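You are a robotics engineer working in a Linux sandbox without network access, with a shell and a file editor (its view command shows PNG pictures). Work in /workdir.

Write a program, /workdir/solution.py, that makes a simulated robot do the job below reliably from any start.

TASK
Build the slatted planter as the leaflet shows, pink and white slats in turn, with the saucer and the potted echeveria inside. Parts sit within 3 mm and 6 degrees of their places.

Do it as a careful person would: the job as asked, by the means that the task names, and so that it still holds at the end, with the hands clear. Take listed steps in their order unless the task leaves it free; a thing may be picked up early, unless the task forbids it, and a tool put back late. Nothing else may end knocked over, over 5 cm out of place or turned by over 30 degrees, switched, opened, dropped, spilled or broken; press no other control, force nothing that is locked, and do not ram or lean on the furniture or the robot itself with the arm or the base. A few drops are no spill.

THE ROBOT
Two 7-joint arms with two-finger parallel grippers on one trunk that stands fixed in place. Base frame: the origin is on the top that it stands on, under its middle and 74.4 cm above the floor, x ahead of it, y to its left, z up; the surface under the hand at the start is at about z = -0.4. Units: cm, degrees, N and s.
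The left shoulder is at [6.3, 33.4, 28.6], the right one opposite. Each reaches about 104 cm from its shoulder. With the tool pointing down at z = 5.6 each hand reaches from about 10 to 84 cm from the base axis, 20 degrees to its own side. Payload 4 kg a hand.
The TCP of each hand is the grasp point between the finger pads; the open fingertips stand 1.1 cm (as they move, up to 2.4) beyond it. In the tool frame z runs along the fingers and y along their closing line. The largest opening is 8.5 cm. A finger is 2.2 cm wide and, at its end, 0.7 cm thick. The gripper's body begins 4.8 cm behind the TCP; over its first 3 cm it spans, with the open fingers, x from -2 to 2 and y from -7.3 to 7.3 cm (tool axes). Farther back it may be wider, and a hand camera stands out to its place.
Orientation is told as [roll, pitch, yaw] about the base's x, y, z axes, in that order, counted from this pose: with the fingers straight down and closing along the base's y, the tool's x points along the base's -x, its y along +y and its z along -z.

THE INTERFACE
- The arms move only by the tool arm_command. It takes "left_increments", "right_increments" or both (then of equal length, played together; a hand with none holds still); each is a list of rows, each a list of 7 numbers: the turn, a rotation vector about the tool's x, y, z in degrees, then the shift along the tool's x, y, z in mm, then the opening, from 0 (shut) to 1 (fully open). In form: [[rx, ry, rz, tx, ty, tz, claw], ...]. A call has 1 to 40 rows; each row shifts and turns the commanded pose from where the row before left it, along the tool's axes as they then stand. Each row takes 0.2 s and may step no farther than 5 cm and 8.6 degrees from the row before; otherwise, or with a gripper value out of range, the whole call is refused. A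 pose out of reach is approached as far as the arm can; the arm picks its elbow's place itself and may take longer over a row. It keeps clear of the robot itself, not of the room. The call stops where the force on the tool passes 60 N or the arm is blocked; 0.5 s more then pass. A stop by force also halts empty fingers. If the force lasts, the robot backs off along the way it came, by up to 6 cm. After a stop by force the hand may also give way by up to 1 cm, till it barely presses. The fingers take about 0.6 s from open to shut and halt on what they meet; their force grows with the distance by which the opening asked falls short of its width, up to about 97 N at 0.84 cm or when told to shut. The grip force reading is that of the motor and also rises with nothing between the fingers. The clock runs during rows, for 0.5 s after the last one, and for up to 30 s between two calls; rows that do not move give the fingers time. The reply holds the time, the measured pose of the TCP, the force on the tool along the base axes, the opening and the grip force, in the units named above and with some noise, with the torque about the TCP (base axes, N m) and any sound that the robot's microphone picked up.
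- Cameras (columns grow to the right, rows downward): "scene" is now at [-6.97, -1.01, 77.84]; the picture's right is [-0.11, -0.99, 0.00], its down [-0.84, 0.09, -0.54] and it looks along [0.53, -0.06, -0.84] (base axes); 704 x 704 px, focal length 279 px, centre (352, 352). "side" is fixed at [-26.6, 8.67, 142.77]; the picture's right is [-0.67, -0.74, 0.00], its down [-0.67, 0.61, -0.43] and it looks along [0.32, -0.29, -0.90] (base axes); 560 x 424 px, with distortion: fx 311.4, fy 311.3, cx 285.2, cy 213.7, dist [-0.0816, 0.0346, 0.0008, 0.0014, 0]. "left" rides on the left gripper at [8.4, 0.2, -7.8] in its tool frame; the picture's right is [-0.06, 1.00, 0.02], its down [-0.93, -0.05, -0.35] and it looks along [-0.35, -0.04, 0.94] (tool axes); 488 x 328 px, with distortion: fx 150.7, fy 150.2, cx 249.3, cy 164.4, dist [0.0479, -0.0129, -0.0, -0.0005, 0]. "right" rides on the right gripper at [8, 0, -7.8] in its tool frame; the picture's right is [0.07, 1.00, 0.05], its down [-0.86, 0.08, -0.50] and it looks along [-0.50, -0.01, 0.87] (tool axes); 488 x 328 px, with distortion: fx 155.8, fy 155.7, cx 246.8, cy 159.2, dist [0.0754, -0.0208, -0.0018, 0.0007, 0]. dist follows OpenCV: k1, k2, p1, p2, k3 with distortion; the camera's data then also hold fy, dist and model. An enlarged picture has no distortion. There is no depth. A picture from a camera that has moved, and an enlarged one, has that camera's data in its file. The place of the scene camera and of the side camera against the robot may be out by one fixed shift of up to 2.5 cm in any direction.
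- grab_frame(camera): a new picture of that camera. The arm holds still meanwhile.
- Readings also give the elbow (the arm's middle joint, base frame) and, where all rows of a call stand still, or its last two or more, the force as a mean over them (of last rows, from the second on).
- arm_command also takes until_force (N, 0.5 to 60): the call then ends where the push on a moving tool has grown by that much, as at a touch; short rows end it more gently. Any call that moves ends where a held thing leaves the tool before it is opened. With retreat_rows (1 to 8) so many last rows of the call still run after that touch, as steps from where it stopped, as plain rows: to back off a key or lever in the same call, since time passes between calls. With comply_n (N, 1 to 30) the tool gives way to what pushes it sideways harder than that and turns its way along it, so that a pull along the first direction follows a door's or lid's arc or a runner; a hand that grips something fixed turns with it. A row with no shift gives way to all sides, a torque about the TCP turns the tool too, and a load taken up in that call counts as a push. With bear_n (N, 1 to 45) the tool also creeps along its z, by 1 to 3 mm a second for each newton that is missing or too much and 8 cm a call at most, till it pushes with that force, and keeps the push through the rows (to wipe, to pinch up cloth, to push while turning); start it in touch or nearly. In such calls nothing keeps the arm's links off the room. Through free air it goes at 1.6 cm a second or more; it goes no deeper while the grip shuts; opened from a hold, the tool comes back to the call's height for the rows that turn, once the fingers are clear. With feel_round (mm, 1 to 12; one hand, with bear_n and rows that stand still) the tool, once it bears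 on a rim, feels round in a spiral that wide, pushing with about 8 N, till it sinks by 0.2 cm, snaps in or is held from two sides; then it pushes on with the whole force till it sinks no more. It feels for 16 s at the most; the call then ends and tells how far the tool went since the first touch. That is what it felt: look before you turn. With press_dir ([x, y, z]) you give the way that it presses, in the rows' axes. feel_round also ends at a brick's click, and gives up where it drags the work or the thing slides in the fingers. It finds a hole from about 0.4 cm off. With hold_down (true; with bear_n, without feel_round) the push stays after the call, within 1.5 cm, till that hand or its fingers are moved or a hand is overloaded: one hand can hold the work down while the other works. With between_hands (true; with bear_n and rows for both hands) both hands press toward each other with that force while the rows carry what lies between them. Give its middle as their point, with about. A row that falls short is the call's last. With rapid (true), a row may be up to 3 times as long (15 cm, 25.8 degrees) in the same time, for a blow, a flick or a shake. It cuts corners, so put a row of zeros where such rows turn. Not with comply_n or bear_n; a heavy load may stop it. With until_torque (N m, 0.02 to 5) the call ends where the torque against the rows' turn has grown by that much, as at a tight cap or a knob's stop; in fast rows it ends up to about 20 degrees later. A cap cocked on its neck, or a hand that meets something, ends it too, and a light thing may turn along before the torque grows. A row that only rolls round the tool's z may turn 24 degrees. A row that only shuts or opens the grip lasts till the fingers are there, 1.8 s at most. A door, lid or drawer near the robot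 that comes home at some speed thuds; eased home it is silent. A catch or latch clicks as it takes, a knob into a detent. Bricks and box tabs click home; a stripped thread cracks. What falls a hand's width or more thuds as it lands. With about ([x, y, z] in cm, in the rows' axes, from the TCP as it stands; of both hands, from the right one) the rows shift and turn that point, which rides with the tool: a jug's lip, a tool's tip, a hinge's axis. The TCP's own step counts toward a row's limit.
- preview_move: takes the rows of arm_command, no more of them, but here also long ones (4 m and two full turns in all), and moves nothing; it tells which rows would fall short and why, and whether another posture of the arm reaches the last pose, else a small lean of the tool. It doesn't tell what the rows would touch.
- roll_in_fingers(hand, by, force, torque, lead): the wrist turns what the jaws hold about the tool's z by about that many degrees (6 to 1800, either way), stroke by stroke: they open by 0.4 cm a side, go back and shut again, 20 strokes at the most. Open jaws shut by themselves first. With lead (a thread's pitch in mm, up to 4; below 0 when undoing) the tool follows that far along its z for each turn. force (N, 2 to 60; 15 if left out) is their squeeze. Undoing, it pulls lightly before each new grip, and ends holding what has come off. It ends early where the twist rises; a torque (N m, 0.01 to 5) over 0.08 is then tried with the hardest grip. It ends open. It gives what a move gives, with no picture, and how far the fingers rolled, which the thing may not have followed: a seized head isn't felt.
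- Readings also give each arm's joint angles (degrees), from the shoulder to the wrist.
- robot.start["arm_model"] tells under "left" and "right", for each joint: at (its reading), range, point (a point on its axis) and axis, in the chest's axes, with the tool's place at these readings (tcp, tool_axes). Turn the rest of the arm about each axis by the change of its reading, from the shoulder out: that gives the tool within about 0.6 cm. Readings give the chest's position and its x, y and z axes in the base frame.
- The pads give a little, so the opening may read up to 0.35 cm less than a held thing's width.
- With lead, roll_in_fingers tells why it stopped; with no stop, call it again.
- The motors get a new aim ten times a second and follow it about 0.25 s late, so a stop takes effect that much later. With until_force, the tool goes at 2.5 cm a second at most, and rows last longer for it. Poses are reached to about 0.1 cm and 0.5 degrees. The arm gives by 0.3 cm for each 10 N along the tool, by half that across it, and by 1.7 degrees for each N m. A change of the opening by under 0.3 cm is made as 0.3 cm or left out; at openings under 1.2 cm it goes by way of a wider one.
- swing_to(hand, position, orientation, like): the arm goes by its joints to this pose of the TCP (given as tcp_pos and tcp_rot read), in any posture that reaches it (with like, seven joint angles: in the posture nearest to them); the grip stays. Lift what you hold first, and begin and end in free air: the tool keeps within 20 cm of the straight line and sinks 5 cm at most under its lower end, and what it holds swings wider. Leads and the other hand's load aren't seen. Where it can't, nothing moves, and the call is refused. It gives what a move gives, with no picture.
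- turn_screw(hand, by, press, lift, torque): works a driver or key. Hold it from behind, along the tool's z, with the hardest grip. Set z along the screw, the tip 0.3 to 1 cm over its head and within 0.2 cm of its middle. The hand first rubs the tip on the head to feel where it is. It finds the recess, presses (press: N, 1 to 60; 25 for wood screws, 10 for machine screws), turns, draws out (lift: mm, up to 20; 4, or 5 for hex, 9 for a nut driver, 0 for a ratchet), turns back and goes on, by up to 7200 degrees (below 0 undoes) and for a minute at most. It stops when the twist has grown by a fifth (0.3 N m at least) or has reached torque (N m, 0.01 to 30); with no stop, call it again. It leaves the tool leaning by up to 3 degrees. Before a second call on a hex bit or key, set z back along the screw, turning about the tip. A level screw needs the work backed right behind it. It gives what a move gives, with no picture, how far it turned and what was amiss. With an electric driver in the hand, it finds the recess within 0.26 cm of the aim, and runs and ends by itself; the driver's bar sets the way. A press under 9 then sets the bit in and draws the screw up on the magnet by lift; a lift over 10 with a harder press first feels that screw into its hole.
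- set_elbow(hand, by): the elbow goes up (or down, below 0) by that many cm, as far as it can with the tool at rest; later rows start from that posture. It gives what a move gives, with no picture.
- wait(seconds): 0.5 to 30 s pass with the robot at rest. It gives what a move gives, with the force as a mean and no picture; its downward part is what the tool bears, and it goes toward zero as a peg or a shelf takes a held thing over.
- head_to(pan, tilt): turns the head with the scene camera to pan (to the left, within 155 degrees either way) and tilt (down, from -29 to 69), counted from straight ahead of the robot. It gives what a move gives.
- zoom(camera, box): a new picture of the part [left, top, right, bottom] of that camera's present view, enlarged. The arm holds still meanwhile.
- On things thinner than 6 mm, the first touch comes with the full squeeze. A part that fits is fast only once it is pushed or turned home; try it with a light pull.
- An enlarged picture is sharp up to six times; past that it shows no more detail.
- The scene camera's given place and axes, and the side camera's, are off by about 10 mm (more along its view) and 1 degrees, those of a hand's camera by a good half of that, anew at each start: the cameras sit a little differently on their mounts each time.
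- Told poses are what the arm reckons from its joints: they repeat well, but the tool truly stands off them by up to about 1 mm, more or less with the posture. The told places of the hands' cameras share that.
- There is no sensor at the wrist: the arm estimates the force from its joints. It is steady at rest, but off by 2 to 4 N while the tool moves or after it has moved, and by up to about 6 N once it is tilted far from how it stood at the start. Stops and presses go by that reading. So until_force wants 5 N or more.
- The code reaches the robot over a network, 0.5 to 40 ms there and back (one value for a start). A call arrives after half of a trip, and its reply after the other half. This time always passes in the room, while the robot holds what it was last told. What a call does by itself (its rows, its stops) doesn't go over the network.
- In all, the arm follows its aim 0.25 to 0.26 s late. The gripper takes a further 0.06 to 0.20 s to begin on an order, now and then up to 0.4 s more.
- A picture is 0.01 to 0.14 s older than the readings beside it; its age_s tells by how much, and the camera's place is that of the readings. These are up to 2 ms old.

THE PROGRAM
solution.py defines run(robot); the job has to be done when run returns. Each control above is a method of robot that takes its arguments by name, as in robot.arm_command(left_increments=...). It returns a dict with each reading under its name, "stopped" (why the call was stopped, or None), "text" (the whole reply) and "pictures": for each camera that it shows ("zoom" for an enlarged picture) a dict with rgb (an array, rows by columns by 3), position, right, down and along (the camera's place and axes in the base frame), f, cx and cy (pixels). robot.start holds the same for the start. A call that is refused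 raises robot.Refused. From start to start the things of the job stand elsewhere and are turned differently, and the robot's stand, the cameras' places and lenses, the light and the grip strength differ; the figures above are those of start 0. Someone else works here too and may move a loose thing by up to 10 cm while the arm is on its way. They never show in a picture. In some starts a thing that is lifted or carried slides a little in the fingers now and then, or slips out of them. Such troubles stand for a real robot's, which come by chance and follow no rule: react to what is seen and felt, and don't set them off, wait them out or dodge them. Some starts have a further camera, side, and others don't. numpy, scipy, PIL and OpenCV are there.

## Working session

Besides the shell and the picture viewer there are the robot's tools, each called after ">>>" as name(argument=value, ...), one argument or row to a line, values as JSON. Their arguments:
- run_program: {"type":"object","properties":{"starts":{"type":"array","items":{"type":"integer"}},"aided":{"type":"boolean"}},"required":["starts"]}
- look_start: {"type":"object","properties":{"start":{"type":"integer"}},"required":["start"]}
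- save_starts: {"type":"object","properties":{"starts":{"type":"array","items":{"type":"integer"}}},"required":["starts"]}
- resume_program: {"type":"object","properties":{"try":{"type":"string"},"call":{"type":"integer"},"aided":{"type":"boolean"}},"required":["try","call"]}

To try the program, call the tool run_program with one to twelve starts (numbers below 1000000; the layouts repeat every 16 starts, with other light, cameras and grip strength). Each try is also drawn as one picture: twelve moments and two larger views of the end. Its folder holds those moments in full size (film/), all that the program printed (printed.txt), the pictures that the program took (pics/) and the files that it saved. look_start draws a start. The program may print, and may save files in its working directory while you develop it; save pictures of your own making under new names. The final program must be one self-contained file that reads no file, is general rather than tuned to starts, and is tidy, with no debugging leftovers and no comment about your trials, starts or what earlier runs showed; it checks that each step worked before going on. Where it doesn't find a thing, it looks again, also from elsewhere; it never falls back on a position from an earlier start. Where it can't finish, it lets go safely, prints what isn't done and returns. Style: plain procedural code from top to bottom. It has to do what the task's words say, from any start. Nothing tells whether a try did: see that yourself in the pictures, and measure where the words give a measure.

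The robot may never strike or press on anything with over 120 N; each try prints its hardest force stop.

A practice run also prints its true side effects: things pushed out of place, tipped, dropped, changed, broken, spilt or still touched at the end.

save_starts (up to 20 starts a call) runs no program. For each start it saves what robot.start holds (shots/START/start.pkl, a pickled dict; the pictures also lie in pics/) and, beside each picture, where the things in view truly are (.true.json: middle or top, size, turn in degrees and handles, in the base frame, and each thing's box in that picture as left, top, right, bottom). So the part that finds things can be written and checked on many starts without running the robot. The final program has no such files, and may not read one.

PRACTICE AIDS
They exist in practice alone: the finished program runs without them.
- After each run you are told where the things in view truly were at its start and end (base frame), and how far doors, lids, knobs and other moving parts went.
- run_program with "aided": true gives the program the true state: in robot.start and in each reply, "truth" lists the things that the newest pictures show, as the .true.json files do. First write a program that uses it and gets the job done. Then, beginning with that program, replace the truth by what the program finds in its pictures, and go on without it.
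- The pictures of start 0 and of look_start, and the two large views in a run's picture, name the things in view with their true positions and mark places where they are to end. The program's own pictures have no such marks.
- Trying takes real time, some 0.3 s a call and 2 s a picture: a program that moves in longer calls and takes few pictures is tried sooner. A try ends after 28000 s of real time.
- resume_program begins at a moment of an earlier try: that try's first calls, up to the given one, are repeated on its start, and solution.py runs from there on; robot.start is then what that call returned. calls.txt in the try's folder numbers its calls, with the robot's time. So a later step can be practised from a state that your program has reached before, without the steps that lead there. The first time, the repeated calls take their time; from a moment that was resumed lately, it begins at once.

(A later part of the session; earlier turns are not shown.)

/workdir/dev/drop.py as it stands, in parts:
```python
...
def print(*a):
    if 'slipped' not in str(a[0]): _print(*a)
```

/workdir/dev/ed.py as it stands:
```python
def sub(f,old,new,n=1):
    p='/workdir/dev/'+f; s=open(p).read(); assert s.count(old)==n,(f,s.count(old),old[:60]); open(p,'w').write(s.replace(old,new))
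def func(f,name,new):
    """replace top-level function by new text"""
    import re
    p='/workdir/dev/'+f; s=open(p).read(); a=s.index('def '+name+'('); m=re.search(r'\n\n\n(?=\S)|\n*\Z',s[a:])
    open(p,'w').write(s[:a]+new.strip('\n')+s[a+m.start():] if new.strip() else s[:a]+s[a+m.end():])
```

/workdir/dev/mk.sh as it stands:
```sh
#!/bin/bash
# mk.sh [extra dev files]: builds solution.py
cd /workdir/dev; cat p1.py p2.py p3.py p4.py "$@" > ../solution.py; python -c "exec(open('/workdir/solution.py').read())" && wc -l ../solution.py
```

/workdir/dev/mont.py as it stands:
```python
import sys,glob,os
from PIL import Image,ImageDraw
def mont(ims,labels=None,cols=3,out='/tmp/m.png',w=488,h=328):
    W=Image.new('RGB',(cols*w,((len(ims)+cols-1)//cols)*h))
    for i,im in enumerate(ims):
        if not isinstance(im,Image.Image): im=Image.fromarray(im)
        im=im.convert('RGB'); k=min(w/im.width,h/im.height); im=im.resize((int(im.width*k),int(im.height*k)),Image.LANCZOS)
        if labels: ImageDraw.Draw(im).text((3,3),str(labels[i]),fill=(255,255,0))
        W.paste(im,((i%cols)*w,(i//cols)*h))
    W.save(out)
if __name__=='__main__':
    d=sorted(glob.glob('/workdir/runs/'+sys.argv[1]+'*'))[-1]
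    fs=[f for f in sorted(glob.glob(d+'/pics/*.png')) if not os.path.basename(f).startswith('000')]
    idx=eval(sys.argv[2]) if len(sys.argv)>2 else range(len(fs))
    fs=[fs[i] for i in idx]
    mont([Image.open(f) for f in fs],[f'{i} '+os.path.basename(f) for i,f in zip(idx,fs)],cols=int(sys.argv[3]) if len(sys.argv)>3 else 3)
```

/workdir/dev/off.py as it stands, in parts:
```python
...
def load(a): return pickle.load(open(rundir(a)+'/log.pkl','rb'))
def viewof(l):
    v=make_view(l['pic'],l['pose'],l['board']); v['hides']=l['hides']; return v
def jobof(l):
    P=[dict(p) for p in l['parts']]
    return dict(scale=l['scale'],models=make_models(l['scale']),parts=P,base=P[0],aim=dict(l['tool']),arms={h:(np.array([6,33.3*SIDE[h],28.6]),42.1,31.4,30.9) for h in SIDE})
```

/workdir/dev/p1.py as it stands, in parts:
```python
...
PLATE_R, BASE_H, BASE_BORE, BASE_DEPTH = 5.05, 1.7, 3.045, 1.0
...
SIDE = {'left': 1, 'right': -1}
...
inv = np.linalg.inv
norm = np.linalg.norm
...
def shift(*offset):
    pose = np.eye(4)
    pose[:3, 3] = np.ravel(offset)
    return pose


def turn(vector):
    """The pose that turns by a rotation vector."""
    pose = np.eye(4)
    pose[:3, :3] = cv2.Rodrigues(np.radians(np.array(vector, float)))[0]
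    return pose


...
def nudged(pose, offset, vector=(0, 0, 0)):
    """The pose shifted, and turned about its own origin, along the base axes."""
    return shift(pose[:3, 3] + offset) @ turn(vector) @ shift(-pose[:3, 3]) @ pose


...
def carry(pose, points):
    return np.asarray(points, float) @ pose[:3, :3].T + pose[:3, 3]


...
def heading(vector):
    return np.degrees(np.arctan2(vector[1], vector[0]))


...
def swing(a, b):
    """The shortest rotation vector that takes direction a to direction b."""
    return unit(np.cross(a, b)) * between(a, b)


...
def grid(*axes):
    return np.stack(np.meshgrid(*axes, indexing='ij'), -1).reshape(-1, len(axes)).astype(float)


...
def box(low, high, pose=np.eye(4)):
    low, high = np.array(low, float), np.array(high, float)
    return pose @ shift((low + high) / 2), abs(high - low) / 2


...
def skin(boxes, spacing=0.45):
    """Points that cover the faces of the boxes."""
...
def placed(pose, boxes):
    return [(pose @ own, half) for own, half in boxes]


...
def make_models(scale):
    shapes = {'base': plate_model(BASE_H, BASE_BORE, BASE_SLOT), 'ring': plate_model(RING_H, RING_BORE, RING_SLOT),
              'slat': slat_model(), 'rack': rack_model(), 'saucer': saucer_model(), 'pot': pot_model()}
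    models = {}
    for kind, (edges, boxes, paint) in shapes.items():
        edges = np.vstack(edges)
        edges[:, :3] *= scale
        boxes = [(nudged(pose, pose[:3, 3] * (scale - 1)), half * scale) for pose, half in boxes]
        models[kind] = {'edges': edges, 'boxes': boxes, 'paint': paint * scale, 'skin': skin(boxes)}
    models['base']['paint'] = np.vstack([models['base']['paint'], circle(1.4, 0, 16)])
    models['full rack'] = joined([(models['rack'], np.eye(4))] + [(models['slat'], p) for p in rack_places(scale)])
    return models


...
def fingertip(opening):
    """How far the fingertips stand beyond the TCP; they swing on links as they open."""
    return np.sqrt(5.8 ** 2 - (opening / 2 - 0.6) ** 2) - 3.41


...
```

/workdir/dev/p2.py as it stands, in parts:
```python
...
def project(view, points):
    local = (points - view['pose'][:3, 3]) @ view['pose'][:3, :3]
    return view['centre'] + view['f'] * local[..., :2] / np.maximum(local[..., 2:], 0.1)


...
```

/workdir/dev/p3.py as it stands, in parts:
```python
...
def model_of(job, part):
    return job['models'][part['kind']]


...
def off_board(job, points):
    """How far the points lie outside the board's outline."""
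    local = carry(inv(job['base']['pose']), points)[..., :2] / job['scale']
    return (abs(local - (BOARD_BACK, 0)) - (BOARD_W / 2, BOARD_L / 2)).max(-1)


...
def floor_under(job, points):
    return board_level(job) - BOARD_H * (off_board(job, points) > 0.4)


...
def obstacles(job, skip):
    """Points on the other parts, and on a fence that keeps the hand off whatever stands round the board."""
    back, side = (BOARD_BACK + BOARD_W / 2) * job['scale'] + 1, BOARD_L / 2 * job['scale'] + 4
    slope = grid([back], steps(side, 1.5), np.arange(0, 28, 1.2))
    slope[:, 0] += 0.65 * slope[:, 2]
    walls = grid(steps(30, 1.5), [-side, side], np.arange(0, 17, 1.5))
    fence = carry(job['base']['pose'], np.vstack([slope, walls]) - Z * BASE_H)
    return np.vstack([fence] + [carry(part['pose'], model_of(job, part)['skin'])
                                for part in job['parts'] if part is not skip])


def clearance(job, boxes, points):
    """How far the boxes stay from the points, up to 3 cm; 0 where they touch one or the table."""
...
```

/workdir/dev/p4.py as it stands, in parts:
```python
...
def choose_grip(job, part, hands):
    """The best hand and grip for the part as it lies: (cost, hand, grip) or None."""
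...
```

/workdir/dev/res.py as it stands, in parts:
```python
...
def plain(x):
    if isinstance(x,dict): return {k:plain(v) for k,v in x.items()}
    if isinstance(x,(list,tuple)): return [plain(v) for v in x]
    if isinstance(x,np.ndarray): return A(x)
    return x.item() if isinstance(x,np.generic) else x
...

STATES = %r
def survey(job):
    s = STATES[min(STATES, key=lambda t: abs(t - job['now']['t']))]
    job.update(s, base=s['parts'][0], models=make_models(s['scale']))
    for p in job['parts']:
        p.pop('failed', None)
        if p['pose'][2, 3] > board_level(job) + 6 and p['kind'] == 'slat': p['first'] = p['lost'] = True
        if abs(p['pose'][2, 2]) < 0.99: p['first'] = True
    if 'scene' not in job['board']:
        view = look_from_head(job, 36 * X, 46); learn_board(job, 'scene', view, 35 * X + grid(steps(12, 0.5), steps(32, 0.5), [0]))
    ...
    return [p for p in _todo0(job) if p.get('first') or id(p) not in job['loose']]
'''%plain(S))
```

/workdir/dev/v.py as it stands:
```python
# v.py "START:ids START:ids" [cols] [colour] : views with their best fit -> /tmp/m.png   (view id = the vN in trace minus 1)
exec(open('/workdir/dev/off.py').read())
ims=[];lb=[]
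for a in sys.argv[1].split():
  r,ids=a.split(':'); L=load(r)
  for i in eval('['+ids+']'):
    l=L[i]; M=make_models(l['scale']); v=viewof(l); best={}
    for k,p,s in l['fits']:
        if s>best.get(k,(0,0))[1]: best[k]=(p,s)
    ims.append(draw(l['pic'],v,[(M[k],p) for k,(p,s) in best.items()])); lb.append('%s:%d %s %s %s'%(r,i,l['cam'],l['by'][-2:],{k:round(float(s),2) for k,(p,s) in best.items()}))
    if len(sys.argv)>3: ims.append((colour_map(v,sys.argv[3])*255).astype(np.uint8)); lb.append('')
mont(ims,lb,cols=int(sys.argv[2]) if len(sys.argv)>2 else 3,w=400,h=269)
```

>>> resume_program(
  try="014_start207",
  call=411,
  aided=true,
)

```text
start 207: the program ran to its end; ended at 611 s after 0 calls; force stops 1, the hardest at 61 N; side effects: none; picture: runs/015_start207/film.png
truly, at the start (base frame, cm): pink slat middle [31.0, -22.8, 4.4], turned 98.0 degrees; white slat middle [24.3, 22.8, 4.4], turned -82.0 degrees; pink slat middle [24.9, 18.8, 4.4], turned 98.0 degrees; white slat middle [29.8, -14.9, 4.4], turned 98.0 degrees; pink slat middle [26.1, 10.9, 4.4], turned 98.0 degrees; white slat middle [25.5, 14.8, 4.4], turned -82.0 degrees; pink slat middle [30.4, -18.9, 4.4], turned 98.0 degrees; white slat middle [31.6, -26.8, 4.4], turned 98.0 degrees; top ring middle [36.3, 18.8, 2.0], turned -62.0 degrees; drip saucer middle [45.9, 3.7, 1.7], turned 18.0 degrees; potted echeveria middle [47.7, -21.8, 5.8], turned 56.0 degrees; planter leaflet middle [63.4, 3.1, 13.0], turned -82.0 degrees; planter project board middle [36.4, -0.8, 0.9], turned -82.0 degrees; planter base middle [32.7, -1.3, 1.5], turned -82.0 degrees; window handle middle [77.5, 9.9, 63.4], turned to 0.0 degrees (shut 0.0, open 90.0)
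truly, at the end (base frame, cm): pink slat middle [33.3, -5.3, 4.7], turned 8.0 degrees; white slat middle [29.3, 6.4, 0.9], turned 117.0 degrees; pink slat middle [36.6, -0.9, 4.7], turned 98.0 degrees; white slat middle [29.8, -14.9, 4.4], turned 98.0 degrees; pink slat middle [32.2, 2.4, 4.7], turned 8.0 degrees; white slat middle [25.5, 14.8, 4.4], turned -82.0 degrees; pink slat middle [28.9, -2.0, 4.7], turned -82.0 degrees; white slat middle [31.6, -26.8, 4.4], turned 98.0 degrees; top ring middle [36.3, 18.8, 2.0], turned -62.0 degrees; drip saucer middle [32.7, -1.4, 2.4], turned 18.0 degrees; potted echeveria middle [47.8, -21.8, 5.8], turned 56.0 degrees; planter base middle [32.8, -1.5, 1.5], turned -82.0 degrees; planter project board middle [36.5, -0.8, 0.9], turned -82.0 degrees; planter leaflet middle [63.4, 3.1, 13.0], turned -82.0 degrees; cactus middle [60.9, 45.3, 7.8], turned 130.0 degrees
truly, parts that move: window handle turns from 0 (shut) to 90 (open) degrees: 0 at the start, 0 to 0 on the way, 0 at the end
CRASH
```

```bash
cd /workdir/dev && tail -5 ../runs/015_start207/trace.txt; python - <<'E'
from ed import *
sub('res.py','''STATES = %r
''','''STATES = %r
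_begin0 = begin
def begin(robot):
    robot.start['pictures'] = {c: robot.grab_frame(camera=c)['pictures'][c] for c in ('left', 'right', 'scene')}
    robot.start.setdefault('arm_model', %r)
    job = _begin0(robot)
    for h in SIDE: job['opening'][h] = min(8.5, job['now'][h + '_grip_width'])
    return job
''')
sub('res.py',"%plain(S))","%(plain(S),plain(pickle.load(open('/workdir/shots/0/start.pkl','rb'))['arm_model'])))")
E
python res.py 014_start207:109 014_start205:93 && ./mk.sh hook.py state.py
```

```text
  File "solution.py", line 787, in begin
    job['mounts'][hand] = inv(job['aim'][hand]) @ camera_pose(job['lenses'][hand])
                                                              ~~~~~~~~~~~~~^^^^^^
KeyError: 'left'

014_start207 call 411 611.4 611.4
014_start205 call 332 483.8 483.8
1537 ../solution.py
```

>>> resume_program(
  try="014_start207",
  call=411,
  aided=true,
)

```text
start 207: the program ran to its end; ended at 896 s after 158 calls; force stops 0; side effects: none; picture: runs/016_start207/film.png
truly, at the start (base frame, cm): pink slat middle [31.0, -22.8, 4.4], turned 98.0 degrees; white slat middle [24.3, 22.8, 4.4], turned -82.0 degrees; pink slat middle [24.9, 18.8, 4.4], turned 98.0 degrees; white slat middle [29.8, -14.9, 4.4], turned 98.0 degrees; pink slat middle [26.1, 10.9, 4.4], turned 98.0 degrees; white slat middle [25.5, 14.8, 4.4], turned -82.0 degrees; pink slat middle [30.4, -18.9, 4.4], turned 98.0 degrees; white slat middle [31.6, -26.8, 4.4], turned 98.0 degrees; top ring middle [36.3, 18.8, 2.0], turned -62.0 degrees; drip saucer middle [45.9, 3.7, 1.7], turned 18.0 degrees; potted echeveria middle [47.7, -21.8, 5.8], turned 56.0 degrees; planter leaflet middle [63.4, 3.1, 13.0], turned -82.0 degrees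; planter project board middle [36.4, -0.8, 0.9], turned -82.0 degrees; planter base middle [32.7, -1.3, 1.5], turned -82.0 degrees; window handle middle [77.5, 9.9, 63.4], turned to 0.0 degrees (shut 0.0, open 90.0)
truly, at the end (base frame, cm): pink slat middle [33.3, -5.3, 4.7], turned 8.0 degrees; white slat middle [29.6, 0.9, 4.7], turned -127.0 degrees; pink slat middle [36.6, -0.9, 4.7], turned 99.0 degrees; white slat middle [29.9, -14.9, 4.4], turned 98.0 degrees; pink slat middle [32.2, 2.4, 4.7], turned 8.0 degrees; white slat middle [25.5, 14.8, 4.4], turned -82.0 degrees; pink slat middle [28.9, -2.0, 4.7], turned -82.0 degrees; white slat middle [31.6, -26.8, 4.4], turned 98.0 degrees; top ring middle [36.3, 18.8, 2.0], turned -62.0 degrees; drip saucer middle [32.7, -1.4, 2.4], turned 18.0 degrees; potted echeveria middle [47.8, -21.8, 5.8], turned 56.0 degrees; yellow t-shirt middle [20.9, 53.2, 3.3], its own corners (two of the hem, then the upper outer ends) [[15.4, 49.9, -0.1], [19.7, 55.3, -0.1], [31.6, 53.6, -0.1], [23.9, 49.6, -0.1]], the middle of its top edge [22.8, 51.2, 7.5], 17% lying open; clear tub middle [46.9, 59.4, 6.3], turned -69.0 degrees; cactus middle [1.9, 50.1, 7.8], turned -174.0 degrees; cactus middle [60.9, 45.3, 7.8], turned 130.0 degrees
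truly, parts that move: window handle turns from 0 (shut) to 90 (open) degrees: 0 at the start, 0 to 0 on the way, 0 at the end
The planter is built.
```

```bash
cd /workdir/dev && cat ../runs/016_start207/trace.txt | grep -v -E "likely|spot_up" | sed 's/  */ /g' | cut -c1-170 | head -40
```

```text
 616.8 v1 > install slat/white@[29.34 6.37 0.85]
 616.8 v1 choose_grip slat/white@[29.34 6.37 0.85] -> None 
 622.4 v1 off [-0.18 -0.03 -0.25 0.2 0.2 -0.22]
 623.9 v3 match slat/white@[29.34 6.37 0.85] -> ([ 29.34 6.36 0.88 82.18 -47.27 -50.73] 0.77) 
 623.9 v3 choose_grip slat/white@[29.34 6.36 0.88] -> None 
 623.9 v3 choose_grip slat/white@[29.34 6.36 0.88] -> None 
 623.9 v3 > drag slat/white@[29.34 6.36 0.88]
 630.5 v3 off [-0.13 0.11 -0.26 0.38 0.34 -0.3 ]
 638.1 v3 off [-0.03 -0.06 -0.54 -0.14 0.04 0.1 ]
 639.1 v3 off [-0.03 -0.06 -0.54 -0.14 0.04 0.1 ]
 640.2 v3 off [ 0.04 -0.06 -0.6 -0.17 -0.1 0.1 ]
 640.2 v3 drag slat/white@[29.34 6.36 0.88] -> True 
 640.2 v3 choose_grip slat/white@[33.67 8.86 0.88] -> (7.35 left grip([ -0. 2.4 1.7 69.3 -69.3 69.3] w2.54 o4.1 pass)) 
 643.8 v3 off [ 0.01 -0.08 -0.62 0.09 -0.18 -0.05]
 645.4 v4 off [-0.07 -0.08 -0.6 0.09 -0.18 -0.15]
 645.4 v5 match slat/white@[33.67 8.86 0.88] -> ([ 33.67 8.86 0.88 82.18 -47.27 -50.73] 0.00) 
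 645.4 v5 > seek slat/white@[33.67 8.86 0.88]
 649.2 v5 off [ 0.01 -0.03 -0.58 -0.23 0.17 -0.03]
 649.2 v6 match slat/white@[33.67 8.86 0.88] -> ([29.43 6.39 0.91 55.37 88.63 89.83] 0.67) cpu3
 653.5 v6 off [-0.02 -0.11 -0.59 0.2 0.2 0.24]
 654.9 v7 off [-0.02 -0.08 -0.55 0.2 0.1 0.24]
 656.2 v8 off [ 0.01 -0.07 -0.52 0.1 0.1 0.24]
 656.2 v9 match slat/white@[33.67 8.86 0.88] -> ([29.35 6.37 0.83 53.9 87.73 89.74] 0.68) cpu19
 656.2 v9 match slat/white@[33.67 8.86 0.88] -> ([29.35 6.39 0.81 56. 87.34 91.26] 0.65) 
 656.2 v9 identify slat/white@[33.67 8.86 0.88] -> True cpu19
 656.2 v9 seek slat/white@[33.67 8.86 0.88] -> True cpu22
 656.2 v9 choose_grip slat/white@[29.35 6.39 0.81] -> None 
 677.6 v9 off [ 0.06 -0.07 -0.54 0.1 0.2 0.15]
 679.2 v10 off [ 0.09 -0.05 -0.56 0.2 0.3 0.15]
 679.2 v11 match slat/white@[29.35 6.39 0.81] -> ([29.39 6.4 0.73 55.8 87.27 91.38] 0.61) 
 679.2 v11 choose_grip slat/white@[29.39 6.4 0.73] -> None 
 679.2 v11 choose_grip slat/white@[29.39 6.4 0.73] -> None 
 679.2 v11 > drag slat/white@[29.39 6.4 0.73]
 683.6 v11 off [-0.03 -0.07 -0.57 0.19 -0.12 0.2 ]
 685.4 v11 off [-0.03 -0.06 -0.57 0.14 -0.04 0.1 ]
 693.4 v11 off [-0.13 -0.14 -0.56 -0.05 0.09 -0.1 ]
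 694.3 v11 off [-0.13 -0.14 -0.56 -0.05 0.09 -0.1 ]
 695.4 v11 off [ 0.01 -0.12 -0.71 0.09 0.05 -0. ]
 695.4 v11 drag slat/white@[29.39 6.4 0.73] -> True 
 695.4 v11 choose_grip slat/white@[33.72 8.9 0.73] -> (7.37 left grip([ 0. 2.4 -1.7 69.3 69.3 -69.3] w2.54 o4.1 pass)) 
```

```bash
cd /workdir/dev && cat ../runs/016_start207/trace.txt | grep -v -E "likely|spot_up| off |match" | sed 's/  */ /g' | cut -c1-170 | sed -n '15,60p'; python - <<'E'
exec(open('/workdir/dev/off.py').read())
L=load('016_start207')
last=None
for i,l in enumerate(L):
    c=[(x['centre'],x['yaw']) for x in l['truth'] if x['name']=='white slat' and x['centre'][2]<3]
    if c and c!=last: print(i,round(l['t']),c); last=c
E
```

```text
 695.4 v11 drag slat/white@[29.39 6.4 0.73] -> True 
 695.4 v11 choose_grip slat/white@[33.72 8.9 0.73] -> (7.37 left grip([ 0. 2.4 -1.7 69.3 69.3 -69.3] w2.54 o4.1 pass)) 
 700.6 v13 > seek slat/white@[33.72 8.9 0.73]
 711.1 v17 identify slat/white@[33.72 8.9 0.73] -> True cpu18
 711.1 v17 seek slat/white@[33.72 8.9 0.73] -> True cpu21
 711.1 v17 choose_grip slat/white@[29.36 6.39 0.85] -> None 
 732.7 v19 choose_grip slat/white@[29.38 6.38 0.85] -> None 
 732.7 v19 choose_grip slat/white@[29.38 6.38 0.85] -> None 
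 732.7 v19 > drag slat/white@[29.38 6.38 0.85]
 747.9 v19 drag slat/white@[29.38 6.38 0.85] -> True 
 747.9 v19 choose_grip slat/white@[33.71 8.88 0.85] -> (7.36 left grip([ -0. 2.4 1.7 69.3 -69.3 69.3] w2.54 o4.1 pass)) 
 753.0 v21 > seek slat/white@[33.71 8.88 0.85]
 763.5 v25 identify slat/white@[33.71 8.88 0.85] -> True cpu18
 763.5 v25 seek slat/white@[33.71 8.88 0.85] -> True cpu21
 763.5 v25 choose_grip slat/white@[29.25 6.63 0.76] -> None 
 785.2 v27 choose_grip slat/white@[29.28 6.64 0.79] -> (14.28 left grip([ -0. 2.4 2.6 69.3 -69.3 69.3] w2.54 o3.1 pass)) 
 789.5 v28 close_on left slat/white@[29.28 6.64 0.79] -> False 
 791.6 v28 choose_grip slat/white@[29.28 6.64 0.79] -> (15.28 left grip([ -0. 2.4 2.6 69.3 -69.3 69.3] w2.54 o3.1 pass)) 
 795.3 v30 > seek slat/white@[29.28 6.64 0.79]
 805.0 v34 identify slat/white@[29.28 6.64 0.79] -> True cpu19
 805.0 v34 seek slat/white@[29.28 6.64 0.79] -> True cpu22
 805.0 v34 choose_grip slat/white@[34.54 9.83 0.83] -> (8.87 left grip([ -0. 2.4 -1. 69.3 69.3 -69.3] w2.54 o3.1 pass)) 
 829.3 v36 choose_grip slat/white@[34.56 9.78 0.82] -> (8.82 left grip([ -0. 2.4 -1. 69.3 69.3 -69.3] w2.54 o3.1 pass)) 
 841.2 v37 close_on left slat/white@[34.56 9.78 0.82] -> True 
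 841.2 v37 > hand_over left slat/white@[34.55 9.79 0.83]
 846.5 v37 carry_to left slat/white@[34.55 9.79 0.83] -> True 
 862.8 v40 close_on right slat/white@[41.71 -3.9 16.46] -> True 
 874.2 v40 hand_over left slat/white@[34.55 9.79 0.83] -> right 
 877.8 v40 carry_to right slat/white@[41.71 -3.91 16.45] -> True 
 877.8 v41 held True change [ 0. 0.02 0. 0.07 -0. 0.04] shares [0.63] w 0.55 60.7 TRUE-EST [ 0.13 0.07 -0.01] tilt 0
 879.8 v42 held True change [-0. -0.04 -0. 0.15 0. -0.04] shares [0.59] w 0.55 60.3 TRUE-EST [ 0.06 0.07 -0.04] tilt 0
 879.8 v43 planter True [ 0. 0. -0.] [0.44 0.87]
 885.3 v43 lower_into right -> 0.13 
 890.5 v45 planter True [-0.02 -0.02 0.12] [0.75 0.75]
 890.5 v45 seated True [('[-0. -0.01 0.08 -0.38 0.23 0.22]', np.float64(0.79))] TRUE-EST [0.12 0.14 0.04] tilt 0
 890.5 v45 install slat/white@[29.34 6.37 0.85] -> True cpu105
0 617 [([29.3, 6.4, 0.9], 117.0)]
19 752 [([29.2, 6.6, 0.9], 114.0)]
27 790 [([33.7, 9.4, 0.9], 111.0)]
28 794 [([34.5, 9.8, 0.9], 110.0)]
```

```bash
cd /workdir/dev && python - <<'E'
from ed import *
func('p1.py','gripper_boxes','''
def gripper_boxes(opening):
    """The gripper's body, fingers and links in the tool frame."""
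    tip, pad = fingertip(opening), opening / 2
    boxes = [box((-2, -6.2 - 0.26 * pad, -10), (2, 6.2 + 0.26 * pad, -6.3)), box((-2, -4, -6.3), (2, 4, -4.8))]
    for way in (1, -1):
        joint, knuckle = np.array([[0, way * (pad + 2.55), tip - 5.1], [0, way * (5.5 + 0.2 * pad), -6.35 - 0.56 * pad]])
        link = shift(joint) @ turn(swing(Z, knuckle - joint))
        boxes += [box((-1.1, way * pad, tip - 3.8), (1.1, way * (pad + 0.72), tip)),
                  box((-0.75, way * pad, tip - 3.8), (0.75, way * (pad + 1.1), tip - 0.5)),
                  box((-0.75, way * pad, tip - 3.8), (0.75, way * (pad + 1.5), tip - 1.1)),
                  box((-1.9, way * pad, -6.3), (1.9, way * (pad + 1.5), tip - 3.8)),
                  box((-1.4, way * pad, -6.3), (1.4, way * (pad + 2.2), tip - 3.8)),
                  box((-1.4, -0.8, -0.6), (1.4, 0.8, norm(knuckle - joint)), link)]
    return boxes
''')
E
cat > /tmp/t.py <<'E'
exec(open('/workdir/dev/off.py').read())
def wire(im,v,boxes,k):
    for pose,half in boxes:
        c=grid(*[(-1,1)]*3); P=carry(pose,c*half)
        if carry(inv(v['pose']),P)[:,2].min()<1: continue
        px=(project(v,P)+.5)*k
        cv2.polylines(im,[cv2.convexHull(px.astype(np.int32))],True,(0,255,0),1,cv2.LINE_AA)
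ims=[];lb=[]
s=pickle.load(open('/workdir/shots/0/start.pkl','rb'))
L=load('016_start207'); ids=[i for i,l in enumerate(L) if 'hand_over' in l['by']]
items=[(L[i],'left',2.54) for i in ids[:2]]+[(load('013_start30')[51],'left',None)]
for l,h,o in items:
    v=viewof(l); im=cv2.resize(l['pic']['rgb'],None,fx=2,fy=2); im=(255*(im/255.)**.5).astype(np.uint8)
    wire(im,v,placed(l['tool'][h],gripper_boxes(o or 1.45)),2); ims.append(im); lb.append('')
mont(ims,lb,cols=2,w=600,h=403)
E
python /tmp/t.py
```

```text
(no output)
```

View /tmp/m.png

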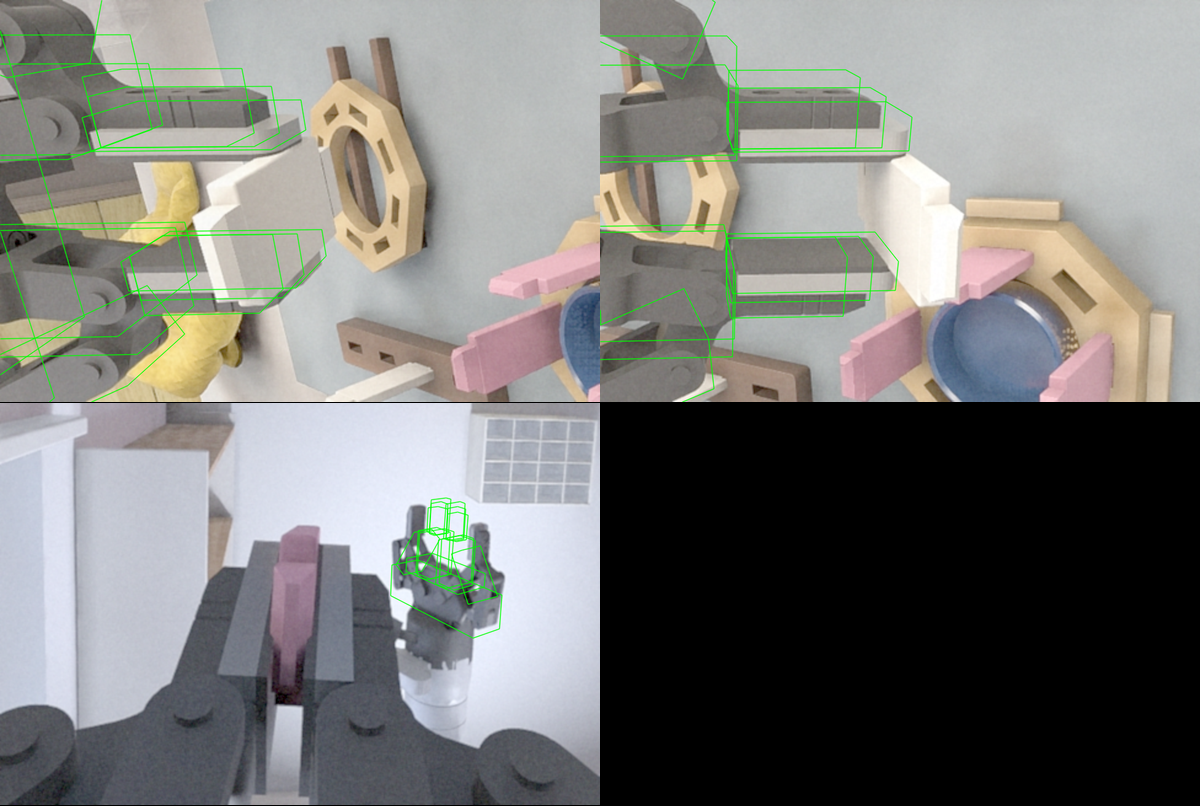

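```bash
cd /workdir/dev && python - <<'E'
from ed import *
sub('p1.py',"""                  box((-0.75, way * pad, tip - 3.8), (0.75, way * (pad + 1.1), tip - 0.5)),
                  box((-0.75, way * pad, tip - 3.8), (0.75, way * (pad + 1.5), tip - 1.1)),
""","""                  box((-0.75, way * pad, tip - 3.8), (0.75, way * (pad + 1.3), tip - 0.5)),
""")
sub('p1.py',"(1.4, way * (pad + 2.2), tip - 3.8)","(1.4, way * (pad + 2.2), tip - 4.1)")
sub('p1.py',"""    models['full rack'] =""","""    cleats = [box((5.2, -1.85, -BASE_H), (5.85, 1.85, -0.6), turn(Z * yaw)) for yaw in range(0, 360, 90)]
    models['cleats'] = {'skin': skin(cleats) * scale}
    models['full rack'] =""")
sub('p3.py',"""    fence = carry(job['base']['pose'], np.vstack([slope, walls]) - Z * BASE_H)
""","""    fence = carry(job['base']['pose'], np.vstack([slope - Z * BASE_H, walls - Z * BASE_H, job['models']['cleats']['skin']]))
""")
E
cat > t9.py <<'E'
exec(open('/workdir/dev/off.py').read())
rng=np.random.default_rng(int(sys.argv[1])); res=[]
for r in sys.argv[2:]:
    L=[l for l in load(r) if 'close_on' in l['by']][1:9]
    for n in range(25):
        job=jobof(L[rng.integers(8)]); job['parked']=set()
        p=[q for q in job['parts'] if q['kind']=='slat' and 'seat' not in q]; p=p[rng.integers(len(p))]
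        src=p['pose'][:3,3].copy(); 
        if rng.random()<.35: src+=(job['base']['pose'][:3,3]-src)*rng.random()
        pts=obstacles(job,p)
        while True:
            c=src+np.r_[rng.normal(0,3.5,2),0]; c[2]=floor_under(job,c)+.29*job['scale']
            p['pose']=shift(c)@turn(Z*rng.uniform(0,360))@turn(X*90)
            flat=pts.copy(); flat[:,2]=c[2]+1
            if abs(off_board(job,c)-2)>2 and clearance(job,placed(nudged(p['pose'],Z),model_of(job,p)['boxes']),flat): break
        g=choose_grip(job,p,SIDE); k=g[2]['use'] if g else None
        if not g:
            job['parts']=[q for q in job['parts'] if q is p or q['kind']!='slat']
            k='room' if choose_grip(job,p,SIDE) else 'NONE'
            print(r,k,carry(inv(job['base']['pose']),c)[:2],round(heading((inv(job['base']['pose'])@p['pose'])[:,2])%180),c[:2])
        res.append(k)
print({k:res.count(k) for k in set(res)})
E
(python t9.py 1 013_start100 013_start101 013_start104 013_start105 > /tmp/a.txt &  python t9.py 2 013_start106 013_start107 013_start108 013_start13 > /tmp/b.txt; wait); cat /tmp/a.txt /tmp/b.txt
```

```text
013_start100 room [-8.43 16.25] 70 [23.46 23.98]
013_start100 NONE [-1.38 15.75] 81 [30.49 23.75]
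013_start101 room [-7.89 22.  ] 67 [27.52 16.24]
013_start101 room [-4.02  6.93] 172 [29.19  0.77]
013_start104 NONE [ -1.58 -21.62] 75 [ 27.99 -22.33]
013_start104 NONE [ -0.92 -21.69] 116 [ 28.83 -22.38]
013_start105 room [-5.72  4.1 ] 33 [23.71  3.71]
013_start105 room [ -0.85 -19.73] 126 [ 32.68 -18.81]
{'aside': 18, 'NONE': 3, 'pass': 74, 'room': 5}
013_start107 room [-0.96 20.21] 128 [29.65 22.43]
013_start107 room [ 0.49 16.13] 138 [30.53 18.21]
013_start13 NONE [ -0.78 -21.55] 54 [ 27.44 -19.89]
013_start13 NONE [  0.13 -27.64] 95 [ 27.44 -26.04]
{'NONE': 2, 'aside': 17, 'room': 2, 'pass': 79}
```

```bash
cd /workdir/dev && python v.py "014_start203:136,150,152" 2 white
```

```text
(no output)
```

View /tmp/m.png

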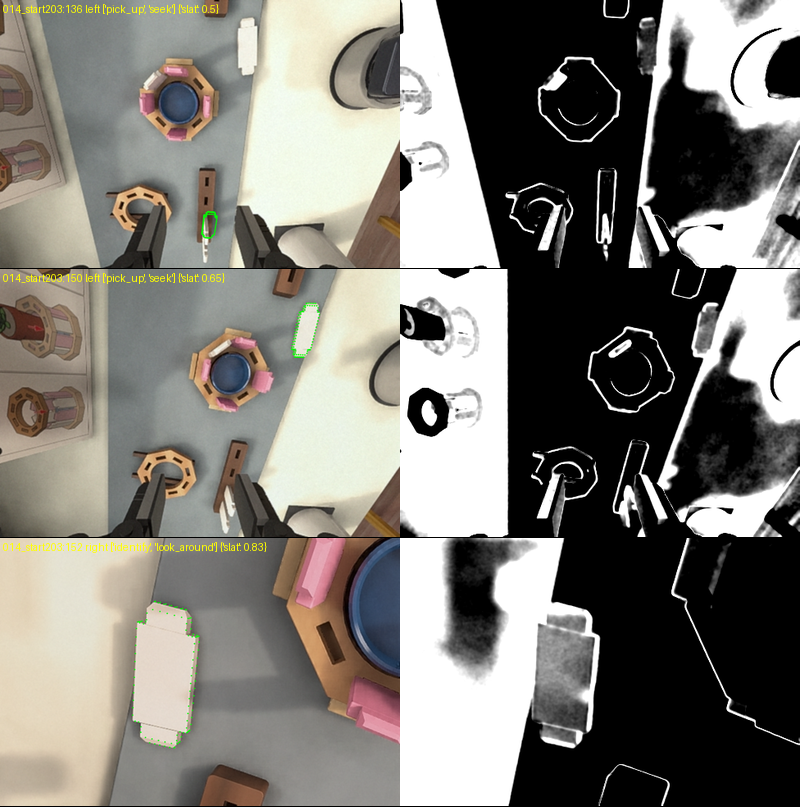

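```bash
cd /workdir/dev && sed -n '/v63 .*> install/,/v90 /p' ../runs/014_start204/trace.txt | grep -E "held|planter|lower|seated|hand_over|choose" | sed 's/  */ /g' | cut -c1-170; python v.py "014_start204:76,77,78" 3
```

```text
 323.4 v63 choose_grip slat/pink@[29.12 29.25 4.58] -> (0.94 left grip([ 0. 0. -3.4 0. -0. 0. ] w0.59 o2.5 build)) 
 328.4 v65 choose_grip slat/pink@[29.05 29.23 4.53] -> (0.94 left grip([ 0. 0. -3.4 0. -0. 0. ] w0.59 o2.5 build)) 
 356.7 v70 choose_grip slat/pink@[32.5 11.82 1.97] -> (7.17 right grip([ 1.5 0. 1.7 -0. -90. -0. ] w0.59 o2.2 pass)) 
 383.4 v72 choose_grip slat/pink@[32.56 11.75 2.06] -> (6.87 right grip([ 1.5 0. 1.7 -0. -90. -0. ] w0.59 o2.2 pass)) 
 394.8 v73 > hand_over right slat/pink@[32.56 11.75 2.06]
 431.9 v76 hand_over right slat/pink@[32.56 11.75 2.06] -> left 
 436.2 v77 held True change [-0. -0. 0.26 -0.16 -0. 0.19] shares [0.68] w 0.59 66.3 TRUE-EST [ 0.22 -0.01 0.12] tilt 2
 438.2 v78 held True change [-0. -0.02 -0. 0.03 0. 0.06] shares [0.63] w 0.59 65.8 TRUE-EST [ 0.14 -0.01 0.14] tilt 2
 438.2 v79 planter True [0.03 0. 0.26] [0.89 0.89]
 443.0 v79 lower_into left -> 0.94 
 444.1 v80 held True change [ 0. 0.01 0. -0.23 -0. -0.13] shares [0.62] w 0.59 65.6 TRUE-EST [ 0.18 -0.07 0.11] tilt 2
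 445.2 v81 held True change [ 0. -0.01 0. -0.19 -0. -0.09] shares [0.6] w 0.59 66.4 TRUE-EST [ 0.18 -0.09 0.14] tilt 2
 445.2 v82 planter True [0.02 0.02 0.2 ] [0.85 0.85]
 449.1 v82 lower_into left -> 0.96 
 450.2 v83 held True change [ 0. 0.01 0. 0.04 -0. -0.12] shares [0.63] w 0.59 66.3 TRUE-EST [ 0.19 -0.04 0.14] tilt 2
 451.3 v84 held True change [ 0. -0.02 0. -0.01 -0. 0.09] shares [0.55] w 0.59 66.4 TRUE-EST [ 0.22 -0.08 0.14] tilt 2
 451.3 v85 planter True [0.03 0.01 0.25] [0.89 0.89]
 456.1 v85 lower_into left -> 0.95 
 457.2 v86 held True change [ 0. 0.01 0. -0.18 0. 0.01] shares [0.61] w 0.59 65.5 TRUE-EST [ 0.2 -0.05 0.09] tilt 2
 458.4 v87 held True change [ 0. -0.04 0. 0.07 -0. -0.03] shares [0.61] w 0.59 65.8 TRUE-EST [ 0.19 -0.08 0.12] tilt 2
 458.4 v88 planter True [0.02 0.03 0.2 ] [0.87 0.87]
 463.8 v88 lower_into left -> -0.01 
 468.9 v90 planter True [0.04 0.06 0.5 ] [0.84 0.84]
```

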